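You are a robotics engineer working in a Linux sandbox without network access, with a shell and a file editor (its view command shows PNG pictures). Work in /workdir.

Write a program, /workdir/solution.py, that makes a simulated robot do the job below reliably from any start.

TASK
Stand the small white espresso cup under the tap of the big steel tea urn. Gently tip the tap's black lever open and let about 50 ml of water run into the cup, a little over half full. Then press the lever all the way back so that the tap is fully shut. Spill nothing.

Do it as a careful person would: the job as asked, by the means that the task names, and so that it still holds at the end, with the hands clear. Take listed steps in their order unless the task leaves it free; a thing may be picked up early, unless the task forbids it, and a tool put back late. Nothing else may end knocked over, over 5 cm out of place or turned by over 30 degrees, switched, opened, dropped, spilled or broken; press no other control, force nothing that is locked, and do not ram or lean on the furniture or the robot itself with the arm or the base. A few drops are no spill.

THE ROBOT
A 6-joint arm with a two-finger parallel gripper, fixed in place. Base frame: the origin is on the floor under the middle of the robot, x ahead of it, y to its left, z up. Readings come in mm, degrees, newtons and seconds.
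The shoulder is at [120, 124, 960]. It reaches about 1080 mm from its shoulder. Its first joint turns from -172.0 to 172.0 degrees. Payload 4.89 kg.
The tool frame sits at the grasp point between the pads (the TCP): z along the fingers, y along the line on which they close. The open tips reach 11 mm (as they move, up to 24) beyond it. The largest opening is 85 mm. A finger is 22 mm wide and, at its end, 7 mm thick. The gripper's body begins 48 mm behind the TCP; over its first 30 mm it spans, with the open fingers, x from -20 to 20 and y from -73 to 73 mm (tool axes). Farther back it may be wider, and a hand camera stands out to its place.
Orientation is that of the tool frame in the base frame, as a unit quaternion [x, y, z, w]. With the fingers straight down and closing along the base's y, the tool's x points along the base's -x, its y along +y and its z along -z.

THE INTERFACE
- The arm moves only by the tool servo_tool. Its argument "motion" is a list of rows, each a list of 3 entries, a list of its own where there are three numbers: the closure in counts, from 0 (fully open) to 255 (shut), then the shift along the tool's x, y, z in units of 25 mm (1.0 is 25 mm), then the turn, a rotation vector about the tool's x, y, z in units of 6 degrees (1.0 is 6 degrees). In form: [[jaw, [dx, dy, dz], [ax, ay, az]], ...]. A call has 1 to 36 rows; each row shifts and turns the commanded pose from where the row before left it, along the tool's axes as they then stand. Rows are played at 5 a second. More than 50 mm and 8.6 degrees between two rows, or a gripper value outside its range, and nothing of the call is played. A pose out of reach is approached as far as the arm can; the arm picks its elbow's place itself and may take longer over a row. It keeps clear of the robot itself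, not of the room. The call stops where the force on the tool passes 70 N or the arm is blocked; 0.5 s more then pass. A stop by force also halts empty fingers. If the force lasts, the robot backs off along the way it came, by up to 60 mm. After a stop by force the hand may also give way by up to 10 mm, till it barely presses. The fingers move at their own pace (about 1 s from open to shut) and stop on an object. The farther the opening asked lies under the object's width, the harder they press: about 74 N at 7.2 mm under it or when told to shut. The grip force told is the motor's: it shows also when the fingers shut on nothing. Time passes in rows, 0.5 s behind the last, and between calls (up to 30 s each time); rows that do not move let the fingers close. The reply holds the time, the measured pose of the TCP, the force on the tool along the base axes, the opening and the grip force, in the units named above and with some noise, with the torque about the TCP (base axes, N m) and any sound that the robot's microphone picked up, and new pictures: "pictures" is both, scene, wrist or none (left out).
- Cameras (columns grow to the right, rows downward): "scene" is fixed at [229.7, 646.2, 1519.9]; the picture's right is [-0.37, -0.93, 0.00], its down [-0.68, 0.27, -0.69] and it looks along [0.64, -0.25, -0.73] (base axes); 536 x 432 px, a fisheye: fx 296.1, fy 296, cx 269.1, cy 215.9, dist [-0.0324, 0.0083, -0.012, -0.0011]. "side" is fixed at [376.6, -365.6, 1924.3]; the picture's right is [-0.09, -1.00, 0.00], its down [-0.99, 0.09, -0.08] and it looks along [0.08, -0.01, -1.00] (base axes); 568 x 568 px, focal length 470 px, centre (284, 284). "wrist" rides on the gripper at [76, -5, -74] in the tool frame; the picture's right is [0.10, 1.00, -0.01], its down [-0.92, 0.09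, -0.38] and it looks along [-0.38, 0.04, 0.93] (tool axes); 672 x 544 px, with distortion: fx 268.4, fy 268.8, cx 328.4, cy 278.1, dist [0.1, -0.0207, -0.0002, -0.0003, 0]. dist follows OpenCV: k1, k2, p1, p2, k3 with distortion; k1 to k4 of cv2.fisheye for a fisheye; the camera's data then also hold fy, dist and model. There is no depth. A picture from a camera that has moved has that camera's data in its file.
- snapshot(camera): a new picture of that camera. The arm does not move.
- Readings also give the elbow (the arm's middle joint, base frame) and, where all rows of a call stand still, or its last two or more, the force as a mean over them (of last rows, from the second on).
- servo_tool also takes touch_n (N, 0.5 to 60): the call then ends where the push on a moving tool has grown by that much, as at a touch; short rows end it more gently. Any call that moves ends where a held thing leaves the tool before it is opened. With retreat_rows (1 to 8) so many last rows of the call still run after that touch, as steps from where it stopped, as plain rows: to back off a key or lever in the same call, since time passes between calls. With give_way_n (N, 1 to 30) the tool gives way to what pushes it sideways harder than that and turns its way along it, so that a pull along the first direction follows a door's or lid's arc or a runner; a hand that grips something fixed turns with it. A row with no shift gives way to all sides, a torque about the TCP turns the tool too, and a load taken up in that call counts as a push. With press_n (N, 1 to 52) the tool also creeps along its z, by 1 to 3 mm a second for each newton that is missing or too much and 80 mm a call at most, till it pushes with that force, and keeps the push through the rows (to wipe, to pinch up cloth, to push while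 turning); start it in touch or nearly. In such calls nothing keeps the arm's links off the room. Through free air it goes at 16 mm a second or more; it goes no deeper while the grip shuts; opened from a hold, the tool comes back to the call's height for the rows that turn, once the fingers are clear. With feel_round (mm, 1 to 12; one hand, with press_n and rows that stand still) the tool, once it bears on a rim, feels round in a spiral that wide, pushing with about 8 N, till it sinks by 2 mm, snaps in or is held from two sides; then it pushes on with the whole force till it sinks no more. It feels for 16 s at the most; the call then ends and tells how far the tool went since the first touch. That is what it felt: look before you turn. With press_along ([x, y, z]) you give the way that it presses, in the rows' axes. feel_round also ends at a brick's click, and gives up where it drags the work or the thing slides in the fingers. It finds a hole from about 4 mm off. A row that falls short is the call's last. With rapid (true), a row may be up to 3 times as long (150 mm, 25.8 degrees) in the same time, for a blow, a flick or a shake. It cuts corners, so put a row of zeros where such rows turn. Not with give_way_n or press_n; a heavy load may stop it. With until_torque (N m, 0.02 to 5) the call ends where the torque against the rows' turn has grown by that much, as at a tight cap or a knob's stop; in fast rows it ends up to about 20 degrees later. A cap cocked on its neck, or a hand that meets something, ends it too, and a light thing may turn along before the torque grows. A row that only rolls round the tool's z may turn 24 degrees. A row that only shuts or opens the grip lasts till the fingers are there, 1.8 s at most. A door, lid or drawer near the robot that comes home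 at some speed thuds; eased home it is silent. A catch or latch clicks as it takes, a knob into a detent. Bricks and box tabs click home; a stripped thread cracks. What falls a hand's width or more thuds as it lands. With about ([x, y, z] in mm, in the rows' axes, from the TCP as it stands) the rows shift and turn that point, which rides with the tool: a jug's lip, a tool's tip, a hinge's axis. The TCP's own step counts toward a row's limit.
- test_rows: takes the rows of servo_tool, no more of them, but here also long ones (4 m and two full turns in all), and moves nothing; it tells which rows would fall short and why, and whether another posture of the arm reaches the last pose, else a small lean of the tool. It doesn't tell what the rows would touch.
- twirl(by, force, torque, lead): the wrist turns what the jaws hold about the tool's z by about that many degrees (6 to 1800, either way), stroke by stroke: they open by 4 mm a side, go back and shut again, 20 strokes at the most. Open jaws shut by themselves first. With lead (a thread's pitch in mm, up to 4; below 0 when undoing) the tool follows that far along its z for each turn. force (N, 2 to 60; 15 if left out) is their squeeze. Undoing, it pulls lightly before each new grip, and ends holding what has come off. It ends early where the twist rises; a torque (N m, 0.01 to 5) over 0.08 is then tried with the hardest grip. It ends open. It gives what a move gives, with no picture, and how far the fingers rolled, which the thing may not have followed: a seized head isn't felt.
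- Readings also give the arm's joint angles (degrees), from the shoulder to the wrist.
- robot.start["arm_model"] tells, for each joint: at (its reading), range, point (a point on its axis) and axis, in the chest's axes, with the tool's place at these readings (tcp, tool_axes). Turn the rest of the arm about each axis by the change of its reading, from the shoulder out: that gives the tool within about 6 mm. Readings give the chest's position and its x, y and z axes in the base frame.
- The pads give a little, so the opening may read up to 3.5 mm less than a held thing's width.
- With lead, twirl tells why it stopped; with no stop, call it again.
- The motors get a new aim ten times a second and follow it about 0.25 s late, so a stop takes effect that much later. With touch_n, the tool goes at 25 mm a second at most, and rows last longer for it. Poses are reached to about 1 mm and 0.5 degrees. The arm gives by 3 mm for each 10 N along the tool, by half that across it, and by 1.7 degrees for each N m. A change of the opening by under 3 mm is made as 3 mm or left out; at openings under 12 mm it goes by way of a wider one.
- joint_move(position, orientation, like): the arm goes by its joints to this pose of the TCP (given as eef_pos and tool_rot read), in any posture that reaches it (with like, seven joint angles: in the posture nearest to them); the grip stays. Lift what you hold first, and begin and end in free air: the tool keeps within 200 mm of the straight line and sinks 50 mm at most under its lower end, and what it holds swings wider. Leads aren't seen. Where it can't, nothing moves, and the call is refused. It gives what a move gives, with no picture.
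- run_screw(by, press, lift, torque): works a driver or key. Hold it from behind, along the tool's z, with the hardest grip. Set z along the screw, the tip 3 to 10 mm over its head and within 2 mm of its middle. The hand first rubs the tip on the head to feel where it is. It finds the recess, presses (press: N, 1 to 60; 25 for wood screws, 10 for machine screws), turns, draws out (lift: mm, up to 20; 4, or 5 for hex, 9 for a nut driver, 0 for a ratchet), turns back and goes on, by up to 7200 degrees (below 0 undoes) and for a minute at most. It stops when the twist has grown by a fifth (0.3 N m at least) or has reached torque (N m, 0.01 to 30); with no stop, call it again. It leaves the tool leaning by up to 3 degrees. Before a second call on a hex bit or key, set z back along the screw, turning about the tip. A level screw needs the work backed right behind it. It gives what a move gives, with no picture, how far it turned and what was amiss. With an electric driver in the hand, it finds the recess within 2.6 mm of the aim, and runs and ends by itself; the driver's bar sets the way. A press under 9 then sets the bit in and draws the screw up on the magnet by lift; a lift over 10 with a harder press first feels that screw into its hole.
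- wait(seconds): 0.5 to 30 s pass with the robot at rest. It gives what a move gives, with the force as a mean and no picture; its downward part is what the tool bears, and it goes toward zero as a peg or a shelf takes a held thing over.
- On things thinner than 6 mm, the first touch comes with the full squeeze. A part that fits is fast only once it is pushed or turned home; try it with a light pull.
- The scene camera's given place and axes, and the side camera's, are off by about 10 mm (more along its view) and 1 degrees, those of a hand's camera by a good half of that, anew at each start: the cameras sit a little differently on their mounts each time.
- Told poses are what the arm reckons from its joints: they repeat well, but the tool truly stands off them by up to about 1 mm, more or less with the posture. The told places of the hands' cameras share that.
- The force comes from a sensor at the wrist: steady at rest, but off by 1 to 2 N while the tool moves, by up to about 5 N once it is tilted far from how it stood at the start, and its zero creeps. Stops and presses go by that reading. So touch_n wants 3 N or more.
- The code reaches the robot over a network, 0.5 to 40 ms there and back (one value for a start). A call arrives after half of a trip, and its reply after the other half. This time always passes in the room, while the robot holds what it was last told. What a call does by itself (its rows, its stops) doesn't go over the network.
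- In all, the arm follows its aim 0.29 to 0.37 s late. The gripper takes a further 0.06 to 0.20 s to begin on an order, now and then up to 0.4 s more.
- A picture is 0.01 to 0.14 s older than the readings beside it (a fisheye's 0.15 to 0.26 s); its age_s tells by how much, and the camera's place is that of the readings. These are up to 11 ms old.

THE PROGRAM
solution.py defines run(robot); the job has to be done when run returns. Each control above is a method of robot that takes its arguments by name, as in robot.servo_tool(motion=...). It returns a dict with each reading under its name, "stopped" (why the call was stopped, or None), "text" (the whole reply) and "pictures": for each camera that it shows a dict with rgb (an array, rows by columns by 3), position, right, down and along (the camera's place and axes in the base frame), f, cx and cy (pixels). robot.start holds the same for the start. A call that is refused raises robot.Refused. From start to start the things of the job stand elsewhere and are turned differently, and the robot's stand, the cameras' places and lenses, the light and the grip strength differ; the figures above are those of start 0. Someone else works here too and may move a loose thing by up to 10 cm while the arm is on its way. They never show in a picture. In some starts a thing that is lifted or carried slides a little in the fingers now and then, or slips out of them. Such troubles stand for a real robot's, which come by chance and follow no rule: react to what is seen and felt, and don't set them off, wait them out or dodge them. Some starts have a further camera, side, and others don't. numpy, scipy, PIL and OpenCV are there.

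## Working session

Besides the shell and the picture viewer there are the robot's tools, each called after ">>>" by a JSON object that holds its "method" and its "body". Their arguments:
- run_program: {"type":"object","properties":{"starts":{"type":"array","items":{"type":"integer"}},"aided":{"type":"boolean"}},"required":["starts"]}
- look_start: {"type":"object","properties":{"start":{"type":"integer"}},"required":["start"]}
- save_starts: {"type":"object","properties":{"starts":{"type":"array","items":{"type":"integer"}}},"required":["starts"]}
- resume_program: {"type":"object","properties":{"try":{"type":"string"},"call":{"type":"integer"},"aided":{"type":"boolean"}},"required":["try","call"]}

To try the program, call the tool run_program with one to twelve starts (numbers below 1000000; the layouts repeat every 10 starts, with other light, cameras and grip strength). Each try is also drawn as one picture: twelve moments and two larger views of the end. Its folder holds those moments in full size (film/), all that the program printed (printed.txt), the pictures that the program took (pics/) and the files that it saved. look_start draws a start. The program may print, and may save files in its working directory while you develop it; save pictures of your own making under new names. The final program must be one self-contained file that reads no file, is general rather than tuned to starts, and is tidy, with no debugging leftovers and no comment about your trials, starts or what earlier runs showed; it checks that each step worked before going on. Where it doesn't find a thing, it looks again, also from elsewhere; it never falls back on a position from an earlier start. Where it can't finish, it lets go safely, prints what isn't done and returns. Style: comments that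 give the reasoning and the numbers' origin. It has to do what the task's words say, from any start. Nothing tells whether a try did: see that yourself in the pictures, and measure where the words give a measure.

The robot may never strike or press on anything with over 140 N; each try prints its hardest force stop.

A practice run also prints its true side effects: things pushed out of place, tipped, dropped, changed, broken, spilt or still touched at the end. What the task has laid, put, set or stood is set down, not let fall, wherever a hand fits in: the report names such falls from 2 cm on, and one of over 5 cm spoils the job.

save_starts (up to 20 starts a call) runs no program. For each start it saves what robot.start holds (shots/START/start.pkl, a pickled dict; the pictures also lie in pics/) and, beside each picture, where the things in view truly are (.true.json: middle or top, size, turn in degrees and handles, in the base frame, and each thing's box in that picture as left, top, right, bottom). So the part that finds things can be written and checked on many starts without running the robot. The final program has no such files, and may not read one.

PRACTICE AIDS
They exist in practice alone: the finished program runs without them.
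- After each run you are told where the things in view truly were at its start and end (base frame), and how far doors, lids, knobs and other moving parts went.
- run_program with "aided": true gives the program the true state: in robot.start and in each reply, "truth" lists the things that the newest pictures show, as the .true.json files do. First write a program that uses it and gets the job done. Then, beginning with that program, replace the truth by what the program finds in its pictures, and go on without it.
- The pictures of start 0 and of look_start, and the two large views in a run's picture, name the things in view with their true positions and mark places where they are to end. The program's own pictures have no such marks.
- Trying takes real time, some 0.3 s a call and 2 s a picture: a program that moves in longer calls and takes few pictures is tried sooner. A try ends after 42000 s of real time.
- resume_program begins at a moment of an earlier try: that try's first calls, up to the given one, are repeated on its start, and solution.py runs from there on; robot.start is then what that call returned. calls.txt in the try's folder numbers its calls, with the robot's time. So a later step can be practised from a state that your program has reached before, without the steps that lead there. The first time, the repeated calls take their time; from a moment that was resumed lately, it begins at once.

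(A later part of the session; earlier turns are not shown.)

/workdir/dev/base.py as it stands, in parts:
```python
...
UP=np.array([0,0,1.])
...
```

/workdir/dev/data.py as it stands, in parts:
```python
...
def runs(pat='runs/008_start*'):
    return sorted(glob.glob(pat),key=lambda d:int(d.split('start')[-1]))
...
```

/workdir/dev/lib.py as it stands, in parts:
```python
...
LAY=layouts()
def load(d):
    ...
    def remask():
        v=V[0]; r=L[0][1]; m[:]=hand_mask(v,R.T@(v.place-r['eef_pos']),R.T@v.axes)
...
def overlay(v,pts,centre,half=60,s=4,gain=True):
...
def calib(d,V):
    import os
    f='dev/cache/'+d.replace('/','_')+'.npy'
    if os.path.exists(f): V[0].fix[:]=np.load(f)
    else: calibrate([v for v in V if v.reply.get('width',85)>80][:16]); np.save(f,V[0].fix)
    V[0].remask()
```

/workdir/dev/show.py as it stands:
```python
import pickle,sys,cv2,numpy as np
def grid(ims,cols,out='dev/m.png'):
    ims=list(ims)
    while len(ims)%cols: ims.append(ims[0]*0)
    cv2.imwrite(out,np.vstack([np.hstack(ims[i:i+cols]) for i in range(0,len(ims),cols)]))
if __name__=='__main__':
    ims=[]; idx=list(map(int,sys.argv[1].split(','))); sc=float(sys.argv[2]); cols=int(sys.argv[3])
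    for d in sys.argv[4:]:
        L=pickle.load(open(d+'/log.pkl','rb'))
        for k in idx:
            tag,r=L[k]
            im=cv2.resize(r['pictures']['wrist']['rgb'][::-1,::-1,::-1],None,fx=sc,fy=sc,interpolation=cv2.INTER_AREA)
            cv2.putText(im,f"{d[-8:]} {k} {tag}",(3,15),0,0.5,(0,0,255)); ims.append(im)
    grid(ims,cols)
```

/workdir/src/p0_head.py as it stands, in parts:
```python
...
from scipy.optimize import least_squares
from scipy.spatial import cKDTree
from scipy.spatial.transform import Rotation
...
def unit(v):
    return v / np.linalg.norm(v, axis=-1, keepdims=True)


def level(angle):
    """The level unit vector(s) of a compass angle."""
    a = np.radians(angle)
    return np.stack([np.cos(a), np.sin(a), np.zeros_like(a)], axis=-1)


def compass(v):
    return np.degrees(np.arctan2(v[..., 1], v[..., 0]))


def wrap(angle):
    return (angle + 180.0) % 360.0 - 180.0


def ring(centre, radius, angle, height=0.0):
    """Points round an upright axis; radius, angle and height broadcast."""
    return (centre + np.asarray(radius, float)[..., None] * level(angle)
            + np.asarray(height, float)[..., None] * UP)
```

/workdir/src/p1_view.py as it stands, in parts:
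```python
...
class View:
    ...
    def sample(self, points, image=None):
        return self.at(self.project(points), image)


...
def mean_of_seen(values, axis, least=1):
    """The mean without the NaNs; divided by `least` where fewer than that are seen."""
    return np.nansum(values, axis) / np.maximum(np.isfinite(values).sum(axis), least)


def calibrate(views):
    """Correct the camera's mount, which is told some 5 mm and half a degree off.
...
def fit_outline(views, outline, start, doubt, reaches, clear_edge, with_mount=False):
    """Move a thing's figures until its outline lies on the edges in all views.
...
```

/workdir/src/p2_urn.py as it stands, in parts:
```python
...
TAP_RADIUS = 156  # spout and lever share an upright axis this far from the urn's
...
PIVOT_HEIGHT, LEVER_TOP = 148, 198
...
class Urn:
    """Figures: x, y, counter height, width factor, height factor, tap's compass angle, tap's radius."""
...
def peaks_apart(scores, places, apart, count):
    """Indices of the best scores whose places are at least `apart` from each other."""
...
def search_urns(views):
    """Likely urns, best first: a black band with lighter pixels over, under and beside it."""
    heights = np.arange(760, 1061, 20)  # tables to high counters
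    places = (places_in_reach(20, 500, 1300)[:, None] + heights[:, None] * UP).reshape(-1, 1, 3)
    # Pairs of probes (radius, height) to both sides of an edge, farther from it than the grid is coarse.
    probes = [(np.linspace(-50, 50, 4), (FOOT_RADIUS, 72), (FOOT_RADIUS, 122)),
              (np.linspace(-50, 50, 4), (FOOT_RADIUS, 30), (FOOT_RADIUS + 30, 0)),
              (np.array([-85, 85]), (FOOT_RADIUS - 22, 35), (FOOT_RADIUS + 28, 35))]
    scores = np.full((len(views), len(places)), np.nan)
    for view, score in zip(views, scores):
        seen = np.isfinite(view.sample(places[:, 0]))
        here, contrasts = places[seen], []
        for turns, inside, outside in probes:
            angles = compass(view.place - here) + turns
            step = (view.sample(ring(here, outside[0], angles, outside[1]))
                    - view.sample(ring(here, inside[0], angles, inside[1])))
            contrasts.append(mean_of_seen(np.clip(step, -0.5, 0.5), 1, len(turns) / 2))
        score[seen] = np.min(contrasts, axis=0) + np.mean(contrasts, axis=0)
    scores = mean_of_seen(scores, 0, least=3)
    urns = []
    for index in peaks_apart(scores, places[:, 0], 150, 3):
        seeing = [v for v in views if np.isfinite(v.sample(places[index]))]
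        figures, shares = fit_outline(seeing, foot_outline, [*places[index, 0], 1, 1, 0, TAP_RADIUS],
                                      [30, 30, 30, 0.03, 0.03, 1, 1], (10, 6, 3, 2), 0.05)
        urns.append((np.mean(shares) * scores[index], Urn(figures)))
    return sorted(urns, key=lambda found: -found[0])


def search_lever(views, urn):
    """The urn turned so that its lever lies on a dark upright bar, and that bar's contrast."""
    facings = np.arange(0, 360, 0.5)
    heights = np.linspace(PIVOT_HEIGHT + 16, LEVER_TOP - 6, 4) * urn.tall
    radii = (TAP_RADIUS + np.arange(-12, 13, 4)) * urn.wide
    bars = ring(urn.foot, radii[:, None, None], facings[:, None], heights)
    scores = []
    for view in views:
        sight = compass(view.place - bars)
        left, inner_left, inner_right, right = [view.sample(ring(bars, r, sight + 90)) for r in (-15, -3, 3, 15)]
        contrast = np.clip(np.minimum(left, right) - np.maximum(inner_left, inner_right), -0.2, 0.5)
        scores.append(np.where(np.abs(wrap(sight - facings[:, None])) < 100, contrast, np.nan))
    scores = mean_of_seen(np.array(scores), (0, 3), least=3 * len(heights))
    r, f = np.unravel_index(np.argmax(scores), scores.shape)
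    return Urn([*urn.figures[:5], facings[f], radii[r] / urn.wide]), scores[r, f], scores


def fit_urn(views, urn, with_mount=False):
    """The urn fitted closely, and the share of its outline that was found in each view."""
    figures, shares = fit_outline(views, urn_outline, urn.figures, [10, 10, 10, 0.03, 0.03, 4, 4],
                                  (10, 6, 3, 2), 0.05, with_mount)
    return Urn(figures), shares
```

View /workdir/dev/m.png

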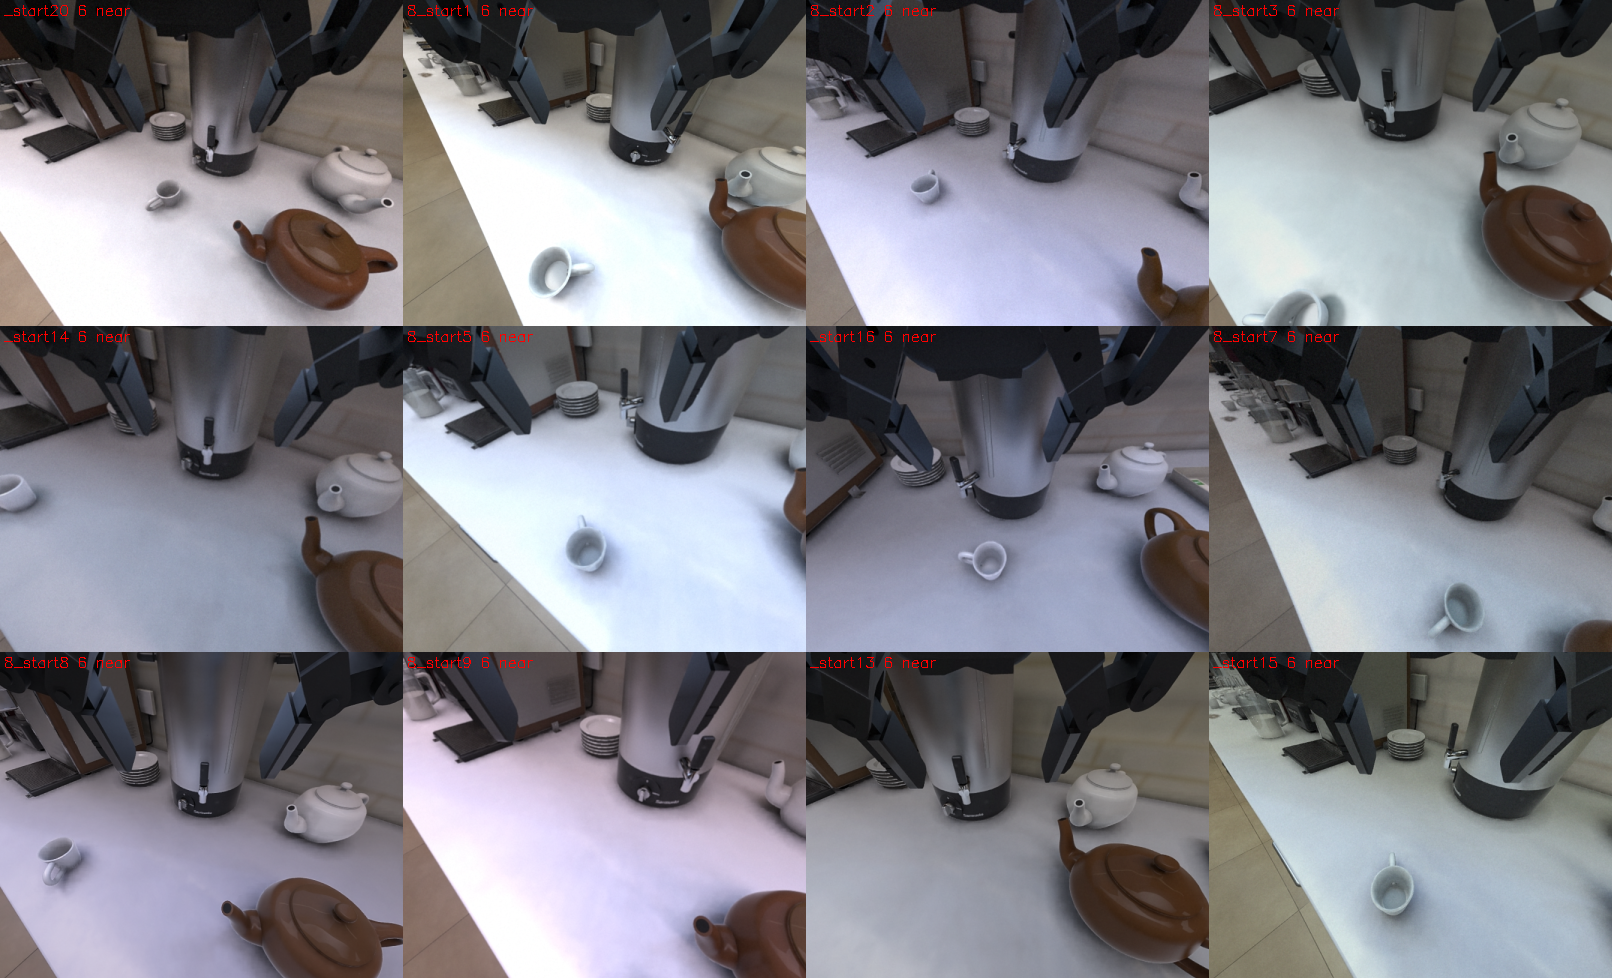

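```bash
cd /workdir && cat > dev/t3.py <<'EOF'
from lib import *
def refoot(views,u):
    seeing=[v for v in views if np.isfinite(v.sample(u.foot+50*UP))]
    f,sh=fit_outline(seeing,foot_outline,[*u.foot,1,1,u.facing,TAP_RADIUS],[30,30,30,.03,.03,1,1],(14,10,6,3,2),0.05)
    return Urn(f),sh,seeing
for d in runs()+[f'runs/007_start{k}' for k in (0,4,6,11)]:
    V,T=load(d); s=T['s']; t0=time.time()
    S=[v for v in V if v.tag=='survey']
    n=calibrate(S); V[0].remask()
    us=search_urns(S); tr=np.r_[T['urn'][:2],T['z0']]
    u=us[0][1]
    print(d,(u.foot-tr).round())
    U=[v for v in V if v.tag=='urn']
    calibrate(S+U); V[0].remask()
    u,sh,see=refoot(S+U,u)
    u2,c,sc=search_lever(see,u); sc=sc.max(0); other=sc[np.abs(wrap(np.arange(0,360,.5)-T['out']))>10].max()
    print('    foot',(u.foot-tr).round(1),sh.mean().round(2),'lever',round(wrap(u2.facing-T['out']),1),round(c,2),round(other,2),(u2.pivot-T['pivot']).round(1))
    W=[v for v in V if v.tag in('tap',)]
    calibrate(S+U+W); V[0].remask()
    u,sh,see=refoot(S+U+W,u2)
    u2,c,sc=search_lever(U+W,u); sc=sc.max(0); other=sc[np.abs(wrap(np.arange(0,360,.5)-T['out']))>10].max()
    print('    foot',(u.foot-tr).round(1),sh.mean().round(2),'lever',round(wrap(u2.facing-T['out']),1),round(c,2),round(other,2),(u2.pivot-T['pivot']).round(1))
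    u3,sh=fit_urn(U+W,u2)
    print('    fit',round(wrap(u3.facing-T['out']),1),(u3.pivot-T['pivot']).round(1),round(u3.counter-T['z0'],1),u3.figures[3:5]/s,sh)
    u3,sh=fit_urn(U+W,u3,0.3)
    print('    fit',round(wrap(u3.facing-T['out']),1),(u3.pivot-T['pivot']).round(1),round(u3.counter-T['z0'],1),u3.figures[3:5]/s,sh,round(time.time()-t0,1))
EOF
python dev/t3.py
```

```text
runs/008_start1 [ 11. -16. -16.]
    foot [-0.  -0.3 -4.7] 0.92 lever 0.5 0.5 0.03 [-3.1  0.7 -4. ]
    foot [0.6 0.6 0.2] 0.91 lever 0.5 0.5 0.07 [-0.4 -0.2  0.7]
    fit -0.2 [0.8 1.2 0.7] -0.6 [1.   1.01] [0.75 0.96 0.86 0.91 0.92]
    fit -0.0 [0.  0.3 1.1] -0.2 [1.   1.01] [0.78 0.96 0.86 0.9  0.91] 5.1
runs/008_start2 [  5. -16. -10.]
    foot [-1.7 -1.8 -1.9] 0.81 lever -2.0 0.47 0.01 [ 2.  -7.6 -3.6]
    foot [-1.5  0.3  1.8] 0.79 lever 1.0 0.48 0.07 [-4.4 -0.1 -0.8]
    fit -0.3 [-1.1 -0.6  0.1] 1.8 [0.99 0.99] [0.91 0.8  0.87 0.86 0.82]
    fit -0.2 [-0.3  0.1  0.4] 1.2 [1.   0.99] [0.92 0.8  0.87 0.91 0.85] 4.7
runs/008_start3 [ 32. -37. -42.]
    foot [ 2.4  3.1 -3. ] 0.84 lever -0.6 0.48 0.03 [ 9.  -3.4 -3.9]
    foot [ 0.8  0.7 -0.8] 0.92 lever 1.4 0.5 0.13 [ 0.2 -5.  -1.2]
    fit 0.1 [ 0.5  0.5 -1. ] -0.9 [1. 1.] [0.94 0.95 0.88 0.85 0.9 ]
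    fit 0.2 [-0.   0.4 -0.7] -0.8 [1. 1.] [0.97 0.95 0.89 0.83 0.9 ] 4.7
runs/008_start5 [-1.  5.  6.]
    foot [ 2.8 -0.6  0.4] 0.95 lever -3.7 0.33 0.23 [  7.  -10.7  -1.3]
    foot [-0.3  0.6 -2.5] 0.85 lever -1.7 0.5 0.04 [-0.  -5.9 -3.2]
    fit 0.0 [-0.1  0.8 -2.2] -2.4 [1. 1.] [0.77 0.87 0.87 0.87 0.87]
    fit 0.0 [ 0.7  1.  -1.3] -1.9 [1. 1.] [0.91 0.89 0.88 0.88 0.89] 5.2
runs/008_start7 [-6.  8.  7.]
    foot [ 1.6 -0.5  0.7] 0.88 lever 0.3 0.5 0.04 [-0.5 -3.6 -1.4]
    foot [-0.3  0.2 -0.3] 0.86 lever 0.3 0.5 0.05 [-1.   0.4 -1.4]
    fit 0.1 [-0.8 -0.  -0.9] -0.9 [1. 1.] [0.91 0.59 0.86 0.9  0.88]
    fit 0.1 [-0.3  0.1 -1. ] -1.3 [1. 1.] [0.91 0.58 0.86 0.91 0.88] 5.1
runs/008_start8 [-0. -8. -9.]
    foot [0.1 0.4 1.5] 0.92 lever -0.4 0.49 0.0 [ 3.8 -3.5  2. ]
    foot [0.9 1.2 1.1] 0.89 lever 1.6 0.5 0.08 [-2.4 -1.3  0.4]
    fit 0.1 [0.8 0.9 0.6] 0.9 [1. 1.] [0.89 0.87 0.83 0.91 0.91]
    fit 0.2 [0.6 0.7 1.4] 1.9 [1. 1.] [0.91 0.88 0.84 0.9  0.91] 4.2
runs/008_start9 [-1. -6.  0.]
    foot [-0.2  1.3  8.7] 0.87 lever 0.9 0.46 0.06 [-1.3 -1.5  7.1]
    foot [0.1 1.4 4.8] 0.84 lever 0.4 0.5 0.04 [ 0.1 -0.5  2.4]
    fit -0.2 [1.7 0.3 2.8] 4.1 [0.99 0.99] [0.87 0.91 0.85 0.8  0.88]
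    fit -0.1 [1.9 0.2 3.1] 4.9 [0.99 0.99] [0.88 0.92 0.84 0.8  0.85] 4.2
runs/008_start13 [ 5. -8. -5.]
    foot [-0.7  1.1 -3.3] 0.91 lever -0.1 0.49 0.02 [ 5.2 -6.5 -3.2]
    foot [-0.3  0.6 -1.6] 0.88 lever 1.4 0.5 0.13 [-0.6 -5.6 -1.9]
    fit 0.1 [-0.2 -0.1 -1.6] -1.1 [1. 1.] [0.84 0.92 0.84 0.85 0.9 ]
    fit 0.2 [-0.3  0.2 -0.4] -0.1 [1. 1.] [0.86 0.91 0.83 0.9  0.89] 4.2
runs/008_start14 [  5.  -4. -12.]
    foot [ 1.8  0.6 -5.5] 0.88 lever -0.4 0.48 0.0 [ 5.7 -4.1 -7.5]
    foot [0.5 0.8 0.3] 0.84 lever 0.1 0.49 0.15 [ 4.6 -7.1 -2. ]
    fit 0.2 [ 0.1  0.1 -2.1] 1.3 [0.99 0.98] [0.88 0.84 0.8  0.9  0.8 ]
    fit 0.3 [-0.1 -0.3 -0.9] 3.7 [0.99 0.97] [0.86 0.87 0.79 0.89 0.79] 4.5
runs/008_start15 [ 1. -3.  6.]
    foot [ 0.1 -1.   2.7] 0.91 lever 6.3 0.25 0.15 [-8.9 17.   3.8]
    foot [1.2 0.1 2.1] 0.9 lever -1.2 0.5 0.05 [ -4.4 -10.8   2.5]
    fit 0.3 [0.7 0.7 2.4] 1.8 [1. 1.] [0.68 0.55 0.79 0.93 0.89]
    fit 0.1 [ 0.7 -0.   1.6] 1.9 [1. 1.] [0.68 0.54 0.86 0.94 0.94] 4.8
runs/008_start16 [-1.  2. -4.]
    foot [ 0.1  3.9 -4.5] 0.78 lever 0.5 0.43 0.04 [-0.6  2.8 -6.9]
    foot [-0.8  1.7  0.9] 0.77 lever -0.5 0.5 0.05 [ 3.2 -0.8 -1. ]
    fit 0.1 [-0.4  1.4 -0.1] 0.3 [0.99 1.  ] [0.91 0.66 0.86 0.8  0.76]
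    fit 0.2 [-1.4  0.9  0.1] 0.2 [1. 1.] [0.91 0.65 0.85 0.89 0.87] 4.9
runs/008_start20 [  3. -15.  -8.]
    foot [ 0.2 -0.2 -1.6] 0.93 lever -0.1 0.46 0.05 [ 1.5 -5.  -2.3]
    foot [-1.2 -0.8  1. ] 0.89 lever -0.1 0.48 0.06 [ 0.  -5.2  0.3]
    fit -0.1 [-1.  -0.8  0.9] 1.0 [1. 1.] [0.98 0.88 0.91 0.85 0.88]
    fit 0.0 [-1.2 -0.7  1.4] 1.7 [1. 1.] [0.98 0.9  0.89 0.85 0.89] 4.7
runs/007_start0 [  7.  -5. -12.]
    foot [-0.6 -0.3 -4.5] 0.89 lever -1.1 0.43 0.03 [ 3.4 -5.2 -7. ]
    foot [ 0.8 -0.1 -0.8] 0.84 lever -0.6 0.48 0.1 [ 3.4 -4.7 -2.5]
    fit -0.1 [ 1.1 -0.4 -1.1] -0.2 [0.99 0.99] [0.84 0.77 0.84 0.83 0.84]
    fit 0.1 [ 0.6 -0.  -0.5] 0.2 [0.99 1.  ] [0.94 0.8  0.83 0.85 0.86] 5.3
runs/007_start4 [ 3.  7. -4.]
    foot [ 0.4  0.3 -2.9] 0.89 lever 0.6 0.48 0.01 [ 1.9 -5.6 -2.8]
    foot [ 0.1  1.  -1.4] 0.87 lever 0.1 0.5 0.16 [ 2.4 -3.6 -1.8]
    fit 0.2 [ 0.2  0.2 -1.4] -1.0 [0.99 1.  ] [0.87 0.89 0.83 0.85 0.82]
    fit 0.3 [-0.   0.6 -0.5] 0.5 [1.   0.99] [0.91 0.84 0.83 0.9  0.83] 5.6
runs/007_start6 [ 21.   4. -19.]
    foot [-0.   1.4 -4.5] 0.83 lever -3.0 0.41 0.05 [ 9.1  3.1 -7.1]
    foot [-0.5  0.6  0.1] 0.79 lever -0.5 0.5 0.07 [ 6.2 -5.2 -1.8]
    fit -0.3 [ 0.4  0.6 -0.8] -0.4 [0.99 1.  ] [0.9  0.57 0.82 0.81 0.83]
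    fit -0.1 [-0.1  0.9  0.1] 0.1 [1. 1.] [0.9  0.57 0.87 0.87 0.82] 5.3
runs/007_start11 [-7. 12.  6.]
    foot [ 0.3  1.8 -1.5] 0.9 lever 1.5 0.49 0.03 [-2.  -1.6 -2. ]
    foot [ 0.9  1.2 -2.2] 0.87 lever -0.5 0.5 0.07 [-1.3  5.3 -3.1]
    fit -0.1 [ 1.1  1.4 -3.1] -2.3 [1. 1.] [0.92 0.93 0.84 0.81 0.83]
    fit -0.0 [ 0.7  1.1 -2. ] -1.1 [1.   0.99] [0.89 0.92 0.84 0.85 0.86] 5.3
```

```bash
cd /workdir && cat > dev/q.py <<'EOF'
from lib import *
for k in (0,1,4,6):
    T=LAY[k]; print(k,T['z0'])
    for (n,_),t in T['all'].items(): print('   ',n,t['centre'],t.get('size'),t.get('yaw'),t.get('foot_top_z'))
EOF
python dev/q.py; python dev/show.py 0,1,2,3,4,5 0.42 6 runs/008_start{1,14,16,9}
```

```text
0 883.0
    espresso cup [547.0, -543.0, 910.0] [97.0, 59.0, 54.0] 75.0 [883.0, 938.0]
    teapot lid [249.0, -589.0, 1010.0] [84.0, 84.0, 39.0] -154.0 [990.0, 1029.0]
    tea urn tap lever [490.0, -666.0, 1053.0] None None None
    teapot [252.0, -587.0, 941.0] [248.0, 138.0, 116.0] -154.0 [883.0, 999.0]
    urn lid [522.0, -816.0, 1282.0] [231.0, 231.0, 56.0] -168.0 [1254.0, 1310.0]
    tea urn heat dial [557.0, -699.0, 933.0] None None None
    tea urn [517.0, -791.0, 1075.0] [305.0, 274.0, 383.0] -168.0 [883.0, 1266.0]
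    teapot lid [185.0, -850.0, 1010.0] [84.0, 84.0, 39.0] -77.0 [990.0, 1029.0]
    teapot [184.0, -846.0, 941.0] [248.0, 138.0, 116.0] -77.0 [883.0, 999.0]
    tea bag [-59.0, -660.0, 891.0] None None None
    saucer [798.0, -828.0, 947.0] [147.0, 145.0, 20.0] 27.0 [937.0, 957.0]
    saucer [798.0, -828.0, 936.0] [147.0, 145.0, 20.0] 27.0 [926.0, 946.0]
    saucer [798.0, -828.0, 925.0] [147.0, 145.0, 20.0] 27.0 [915.0, 935.0]
    saucer [798.0, -828.0, 915.0] [147.0, 145.0, 20.0] 27.0 [905.0, 925.0]
    saucer [798.0, -828.0, 904.0] [147.0, 145.0, 20.0] 27.0 [894.0, 914.0]
    saucer [798.0, -828.0, 893.0] [147.0, 145.0, 20.0] 27.0 [883.0, 903.0]
    hot chocolate machine mains switch [985.0, -478.0, 1284.0] None None None
1 905.0
    espresso cup [403.0, -411.0, 933.0] [101.0, 61.0, 56.0] -138.0 [905.0, 962.0]
    tea urn tap lever [367.0, -729.0, 1081.0] None None None
    teapot lid [141.0, -644.0, 1036.0] [87.0, 87.0, 41.0] 160.0 [1016.0, 1056.0]
    tea urn heat dial [444.0, -716.0, 957.0] None None None
    teapot [144.0, -645.0, 965.0] [257.0, 143.0, 121.0] 160.0 [905.0, 1026.0]
    urn lid [483.0, -837.0, 1318.0] [240.0, 240.0, 58.0] -133.0 [1289.0, 1347.0]
    tea urn [464.0, -819.0, 1104.0] [316.0, 283.0, 397.0] -133.0 [905.0, 1302.0]
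    teapot lid [156.0, -842.0, 1036.0] [87.0, 87.0, 41.0] -122.0 [1016.0, 1056.0]
    teapot [158.0, -839.0, 965.0] [257.0, 143.0, 121.0] -122.0 [905.0, 1026.0]
    tea bag [-97.0, -621.0, 913.0] None None None
    tea bag [-106.0, -702.0, 913.0] None None None
    tea bag [-115.0, -782.0, 913.0] None None None
4 899.0
    espresso cup [803.0, -338.0, 926.0] [99.0, 60.0, 56.0] 58.0 [899.0, 954.0]
    teapot lid [183.0, -589.0, 1028.0] [86.0, 86.0, 40.0] 165.0 [1008.0, 1048.0]
    tea urn tap lever [517.0, -632.0, 1072.0] None None None
    teapot [186.0, -590.0, 958.0] [253.0, 140.0, 119.0] 165.0 [899.0, 1017.0]
    tea urn heat dial [593.0, -643.0, 950.0] None None None
    urn lid [594.0, -768.0, 1306.0] [236.0, 236.0, 57.0] -150.0 [1277.0, 1334.0]
    tea urn [582.0, -745.0, 1094.0] [311.0, 279.0, 391.0] -150.0 [899.0, 1290.0]
    teapot lid [244.0, -832.0, 1028.0] [86.0, 86.0, 40.0] -110.0 [1008.0, 1048.0]
    teapot [245.0, -828.0, 958.0] [253.0, 140.0, 119.0] -110.0 [899.0, 1017.0]
    tea bag [-3.0, -660.0, 907.0] None None None
    saucer [915.0, -718.0, 964.0] [150.0, 148.0, 20.0] 41.0 [954.0, 974.0]
    saucer [915.0, -718.0, 953.0] [150.0, 148.0, 20.0] 41.0 [943.0, 963.0]
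    tea top drawer [836.0, -441.0, 696.0] None None None
    saucer [915.0, -718.0, 942.0] [150.0, 148.0, 20.0] 41.0 [932.0, 952.0]
    saucer [915.0, -718.0, 931.0] [150.0, 148.0, 20.0] 41.0 [921.0, 941.0]
    saucer [915.0, -718.0, 920.0] [150.0, 148.0, 20.0] 41.0 [910.0, 930.0]
    saucer [915.0, -718.0, 909.0] [150.0, 148.0, 20.0] 41.0 [899.0, 919.0]
6 891.0
    espresso cup [604.0, 32.0, 919.0] [99.0, 60.0, 56.0] 73.0 [891.0, 947.0]
    teapot lid [539.0, -320.0, 1020.0] [86.0, 86.0, 40.0] -7.0 [1000.0, 1040.0]
    teapot [535.0, -320.0, 951.0] [253.0, 140.0, 119.0] -7.0 [891.0, 1010.0]
    urn lid [819.0, -54.0, 1298.0] [236.0, 236.0, 57.0] -139.0 [1270.0, 1327.0]
    tea urn tap lever [718.0, 64.0, 1064.0] None None None
    hot chocolate machine mains switch [553.0, 478.0, 1301.0] None None None
    half cup button [565.0, 525.0, 1242.0] None None None
    hot chocolate button [572.0, 599.0, 1242.0] None None None
    tea urn [803.0, -35.0, 1087.0] [311.0, 279.0, 391.0] -139.0 [891.0, 1282.0]
    tea urn heat dial [794.0, 68.0, 942.0] None None None
    saucer [933.0, 241.0, 957.0] [150.0, 148.0, 20.0] 80.0 [946.0, 967.0]
    saucer [933.0, 241.0, 946.0] [150.0, 148.0, 20.0] 80.0 [935.0, 956.0]
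    saucer [933.0, 241.0, 935.0] [150.0, 148.0, 20.0] 80.0 [924.0, 945.0]
    saucer [933.0, 241.0, 924.0] [150.0, 148.0, 20.0] 80.0 [913.0, 934.0]
    saucer [933.0, 241.0, 913.0] [150.0, 148.0, 20.0] 80.0 [902.0, 923.0]
    saucer [933.0, 241.0, 902.0] [150.0, 148.0, 20.0] 80.0 [891.0, 912.0]
    tea top drawer [547.0, 263.0, 689.0] None None None
    teapot lid [802.0, -400.0, 1020.0] [86.0, 86.0, 40.0] -73.0 [1000.0, 1040.0]
    teapot [801.0, -397.0, 951.0] [253.0, 140.0, 119.0] -73.0 [891.0, 1010.0]
```

View /workdir/dev/m.png

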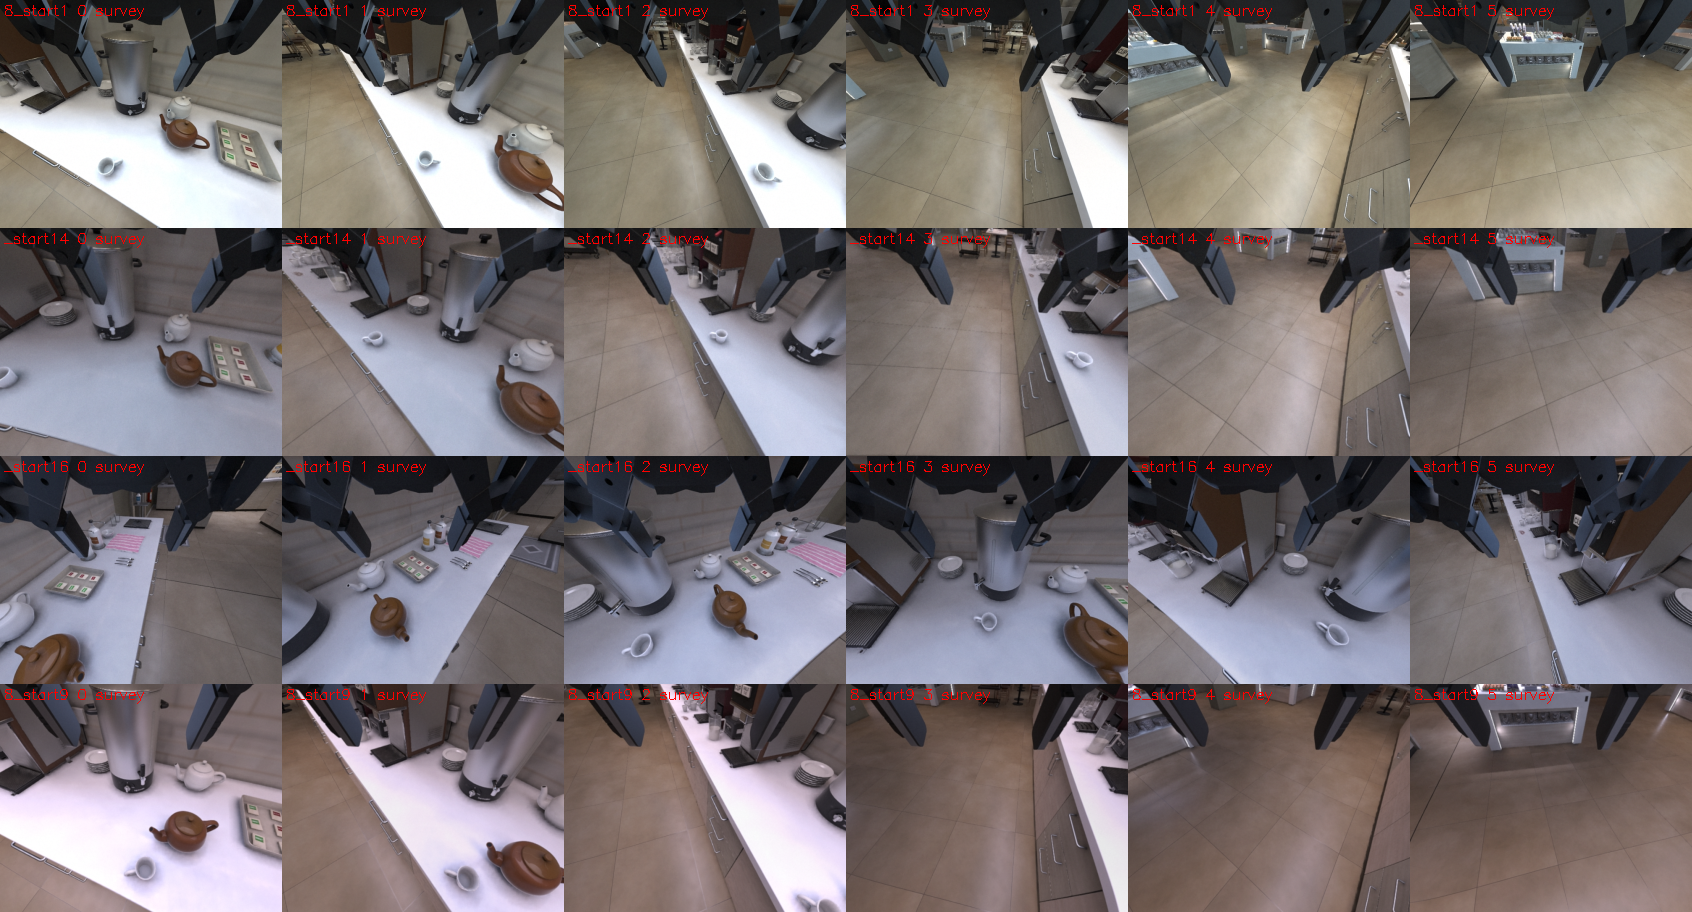

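```bash
cd /workdir && python - <<'EOF'
import re
s=open('src/p2_urn.py').read()
a=s.index("    urns = []\n    for index in peaks_apart")
s=s[:a]+'''    urns = []
    for index in peaks_apart(scores, places[:, 0], 150, 3):
        urn, share = fit_foot(views, places[index, 0])
        urns.append((share * scores[index], urn))
    return sorted(urns, key=lambda found: -found[0])


def fit_foot(views, foot):
    """An urn whose black band fits the views, and the share of the band's outline that was found."""
    seeing = [view for view in views if np.isfinite(view.sample(foot + 50 * UP))] or views
    figures, shares = fit_outline(seeing, foot_outline, [*foot, 1, 1, 0, TAP_RADIUS],
                                  [30, 30, 30, 0.03, 0.03, 1, 1], (14, 10, 6, 3, 2), 0.05)
    return Urn(figures), shares.mean()


def search_lever(views, urn):
    """The urn turned so that its lever lies on a dark upright bar, and that bar's contrast."""
    facings = np.arange(0, 360, 0.5)[:, None]
    heights = np.linspace(PIVOT_HEIGHT + 16, LEVER_TOP - 6, 4) * urn.tall
    bars = ring(urn.foot, TAP_RADIUS * urn.wide, facings, heights)
    scores = []
    for view in views:
        sight = compass(view.place - bars)
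        left, inner_left, inner_right, right = [view.sample(ring(bars, r, sight + 90)) for r in (-15, -3, 3, 15)]
        contrast = np.clip(np.minimum(left, right) - np.maximum(inner_left, inner_right), -0.2, 0.5)
        scores.append(np.where(np.abs(wrap(sight - facings)) < 100, contrast, np.nan))
    scores = mean_of_seen(np.array(scores), (0, 2), least=3 * len(heights))
    best = np.argmax(ndimage.gaussian_filter1d(scores, 2, mode="wrap"))
    return Urn([*urn.figures[:5], facings[best, 0], TAP_RADIUS]), scores[best]


def fit_urn(views, urn):
    """The urn fitted closely, and the share of its outline that was found in each view."""
    doubt = [10, 10, 10, 0.03, 0.03, 4, 4]
    figures, _ = fit_outline(views, urn_outline, urn.figures, doubt, (10, 6, 3), 0.05)
    figures, shares = fit_outline(views, urn_outline, figures, doubt, (3, 2), 0.05, with_mount=0.3)
    return Urn(figures), shares
'''
open('src/p2_urn.py','w').write(s)
EOF
cat > src/p3_cup.py <<'EOF'


# ---------------------------------------------------------------- the cup

# Measured in calibrated pictures; the width is fitted anew each time.
RIM_RADIUS, MOUTH_RADIUS, CUP_HEIGHT = 30.5, 27.3, 55.5
HANDLE_REACH = 68  # from the cup's axis


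def search_cups(views, urn):
    """Likely middles of the rim, best first, with their scores.

    A white cup on a white counter has faint edges of either sign, so only their
    direction counts: seen from above at the rim's height, they run round a circle.
    """
    step = 2.5
    x, y = np.mgrid[-800:800:step, -800:800:step]
    places = urn.under_tap + np.stack([x, y, np.full_like(x, CUP_HEIGHT)], axis=-1)
    x, y = np.mgrid[-16:17, -16:17] * step
    band = np.exp(-0.5 * ((np.hypot(x, y) - MOUTH_RADIUS - 1) / 2.5) ** 2)
    circle = band * np.exp(-2j * np.arctan2(y, x)) / band.sum()
    scores = []
    for view in views:
        grey = view.sample(places)
        slope = ndimage.gaussian_filter(grey, 0.8, (1, 0)) + 1j * ndimage.gaussian_filter(grey, 0.8, (0, 1))
        lines = np.nan_to_num(slope ** 2 / (np.abs(slope) ** 2 + 0.008 ** 2))  # 0.008: the grain
        seen = fftconvolve(np.isfinite(slope), np.abs(circle), "same") > 0.9
        steep = unit(view.place - places)[..., 2] > 0.35
        scores.append(np.where(seen & steep, fftconvolve(lines, circle, "same").real, np.nan))
    scores = mean_of_seen(np.array(scores), 0, least=2).ravel()
    places = places.reshape(-1, 3)
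    return [(scores[i], places[i]) for i in peaks_apart(scores, places, 60, 4)]
EOF
sed -i 's/^from scipy.spatial import cKDTree/from scipy.signal import fftconvolve\nfrom scipy.spatial import cKDTree/' src/p0_head.py
cat > dev/t4.py <<'EOF'
from lib import *
ALL=runs()+[f'runs/007_start{k}' for k in (0,4,6,11)]
def turn(T): return Urn([*T['urn'][:2],T['z0'],T['s'],T['s'],T['out'],156])
if __name__=='__main__':
  for d in ALL:
    V,T=load(d); calib(d,V); t0=time.time()
    u=turn(T)
    for tags in (('survey','urn','tap'),('urn',),('cup',)):
        c=search_cups([v for v in V if v.tag in tags],u)
        print(d[-12:],tags[0],[(round(s,2),(p-T['cup'])[:2].round()) for s,p in c[:3]],round(time.time()-t0,1))
EOF
python dev/t4.py | sed 's/array//g; s/np.float64//g'
```

```text
s/008_start1 survey [((0.85), ([ 2., -1.])), ((0.36), ([-281., -296.])), ((0.34), ([-381., -231.]))] 1.0
s/008_start1 urn [((0.41), ([ 2., -1.])), ((0.41), ([-338., -564.])), ((0.37), ([  17., -316.]))] 1.3
s/008_start1 cup [((0.87), ([ 2., -1.])), ((0.33), ([-206., -154.])), ((0.22), ([  -1., -441.]))] 1.6
s/008_start2 survey [((0.72), ([-2.,  1.])), ((0.48), ([-575.,  -66.])), ((0.45), ([ 158., -416.]))] 1.0
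s/008_start2 urn [((0.74), ([-2.,  1.])), ((0.37), ([-545., -296.])), ((0.31), ([-535., -379.]))] 1.2
s/008_start2 cup [((0.71), ([-2., -1.])), ((0.37), ([-120., -201.])), ((0.3), ([ 210., -286.]))] 1.5
s/008_start3 survey [((0.85), ([1., 0.])), ((0.67), ([-269., -247.])), ((0.52), ([ 619., -442.]))] 1.1
s/008_start3 urn [((0.43), ([1., 0.])), ((0.35), ([-46., -37.])), ((0.34), ([-176., -312.]))] 1.3
s/008_start3 cup [((0.85), ([1., 3.])), ((0.28), ([ 216., -275.])), ((0.26), ([ 124., -287.]))] 1.6
s/008_start5 survey [((0.9), ([1., 1.])), ((0.45), ([ 759., -262.])), ((0.4), ([ 401., -542.]))] 1.0
s/008_start5 urn [((0.89), ([1., 1.])), ((0.36), ([-441., -552.])), ((0.34), ([-344., -332.]))] 1.2
s/008_start5 cup [((0.88), ([1., 1.])), ((0.23), ([ -64., -259.])), ((0.2), ([-211., -209.]))] 1.5
s/008_start7 survey [((0.75), ([-0.,  1.])), ((0.43), ([-243.,  -87.])), ((0.42), ([ 475., -432.]))] 1.0
s/008_start7 urn [((0.83), ([-0.,  1.])), ((0.34), ([-205., -367.])), ((0.29), ([-263., -332.]))] 1.2
s/008_start7 cup [((0.82), ([-0.,  1.])), ((0.29), ([ 135., -297.])), ((0.26), ([  20., -349.]))] 1.5
s/008_start8 survey [((0.77), ([1., 1.])), ((0.42), ([ 361., -462.])), ((0.41), ([ 596., -169.]))] 1.0
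s/008_start8 urn [((0.82), ([-1.,  1.])), ((0.38), ([-359., -389.])), ((0.31), ([ -91., -367.]))] 1.3
s/008_start8 cup [((0.74), ([-1.,  1.])), ((0.25), ([321., -57.])), ((0.24), ([ 319., -134.]))] 1.6
s/008_start9 survey [((0.85), ([ 1., -1.])), ((0.42), ([ 441., -573.])), ((0.34), ([ 786., -251.]))] 1.0
s/008_start9 urn [((0.32), ([ -66., -126.])), ((0.31), ([ 169., -316.])), ((0.3), ([ 164., -416.]))] 1.3
s/008_start9 cup [((0.87), ([ 1., -1.])), ((0.46), ([-114., -111.])), ((0.3), ([-104., -208.]))] 1.6
/008_start13 survey [((0.84), ([-1.,  3.])), ((0.67), ([-269., -247.])), ((0.42), ([ 611., -445.]))] 1.0
/008_start13 urn [((0.35), ([ 219., -392.])), ((0.33), ([-111., -580.])), ((0.3), ([-176., -315.]))] 1.2
/008_start13 cup [((0.85), ([1., 0.])), ((0.28), ([ 191., -277.])), ((0.28), ([-134., -165.]))] 1.5
/008_start14 survey [((0.7), ([ 4., -2.])), ((0.44), ([ 182., -430.])), ((0.37), ([ 214., -482.]))] 1.1
/008_start14 urn [((0.39), ([-53.,   0.])), ((0.38), ([-556., -540.])), ((0.35), ([-518., -400.]))] 1.3
/008_start14 cup [((0.83), ([-1.,  0.])), ((0.24), ([ 477., -157.])), ((0.24), ([ 297., -197.]))] 1.6
/008_start15 survey [((0.87), ([1., 1.])), ((0.39), ([ 399., -549.])), ((0.35), ([ 759., -259.]))] 1.1
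/008_start15 urn [((0.6), ([-1., -4.])), ((0.32), ([-341., -334.])), ((0.3), ([-79., -14.]))] 1.3
/008_start15 cup [((0.87), ([1., 1.])), ((0.2), ([-209., -212.])), ((0.17), ([ -36., -254.]))] 1.7
/008_start16 survey [((0.76), ([-0.,  1.])), ((0.46), ([ -15., -659.])), ((0.45), ([  52., -664.]))] 1.0
/008_start16 urn [((0.76), ([2., 1.])), ((0.35), ([ -38., -364.])), ((0.32), ([  62., -404.]))] 1.3
/008_start16 cup [((0.81), ([-0.,  1.])), ((0.27), ([240., 191.])), ((0.26), ([132., -62.]))] 1.6
/008_start20 survey [((0.81), ([0., 0.])), ((0.4), ([543.,  20.])), ((0.37), ([-370., -355.]))] 1.1
/008_start20 urn [((0.8), ([0., 0.])), ((0.37), ([-282.,    3.])), ((0.36), ([-270.,  -62.]))] 1.3
/008_start20 cup [((0.82), ([0., 0.])), ((0.27), ([   5., -140.])), ((0.26), ([ -92., -155.]))] 1.6
s/007_start0 survey [((0.79), ([0., 3.])), ((0.57), ([-572., -130.])), ((0.54), ([-570.,  -62.]))] 1.1
s/007_start0 urn [((0.81), ([0., 3.])), ((0.38), ([-380., -210.])), ((0.35), ([-270.,  -57.]))] 1.3
s/007_start0 cup [((0.77), ([0., 0.])), ((0.35), ([ -70., -167.])), ((0.24), ([ 168., -315.]))] 1.6
s/007_start4 survey [((0.69), ([-3.,  0.])), ((0.59), ([-763., -337.])), ((0.58), ([-768., -265.]))] 1.3
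s/007_start4 urn [((0.72), ([-6.,  0.])), ((0.41), ([-521., -397.])), ((0.39), ([-558., -537.]))] 1.5
s/007_start4 cup [((0.79), ([-3.,  0.])), ((0.26), ([ 482., -157.])), ((0.25), ([244., -52.]))] 1.8
s/007_start6 survey [((0.75), ([-3.,  1.])), ((0.52), ([  47., -667.])), ((0.49), ([ -20., -579.]))] 1.2
s/007_start6 urn [((0.71), ([-3.,  1.])), ((0.34), ([ -40., -369.])), ((0.33), ([ 140., -387.]))] 1.4
s/007_start6 cup [((0.77), ([-3.,  1.])), ((0.27), ([ 97., -47.])), ((0.24), ([  45., -387.]))] 1.8
/007_start11 survey [((0.89), ([-1.,  1.])), ((0.61), ([-366., -219.])), ((0.44), ([ 362., -604.]))] 1.2
/007_start11 urn [((0.36), ([  14., -314.])), ((0.35), ([-338., -559.])), ((0.29), ([-141., -634.]))] 1.4
/007_start11 cup [((0.86), ([-1.,  1.])), ((0.31), ([-203., -146.])), ((0.27), ([  14., -299.]))] 1.7ALL:404: RuntimeWarning: invalid value encountered in divide
```

```bash
cd /workdir && cat > dev/t5.py <<'EOF'
from lib import *
from t4 import ALL,turn
ims=[]
for d in ALL[:12]:
    V,T=load(d); calib(d,V)
    for v in V:
        if v.tag=='cup': ims.append(overlay(v,[T['cup']+60*level(T['handle'])-8*UP],T['cup']-10*UP,90,1.5).copy() if 0 else cv2.resize(overlay(v,[T['cup']+60*level(T['handle'])-8*UP],T['cup']-10*UP,90,2),(280,280),interpolation=cv2.INTER_AREA))
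grid(ims,6)
EOF
python dev/t5.py
```

```text
(no output)
```

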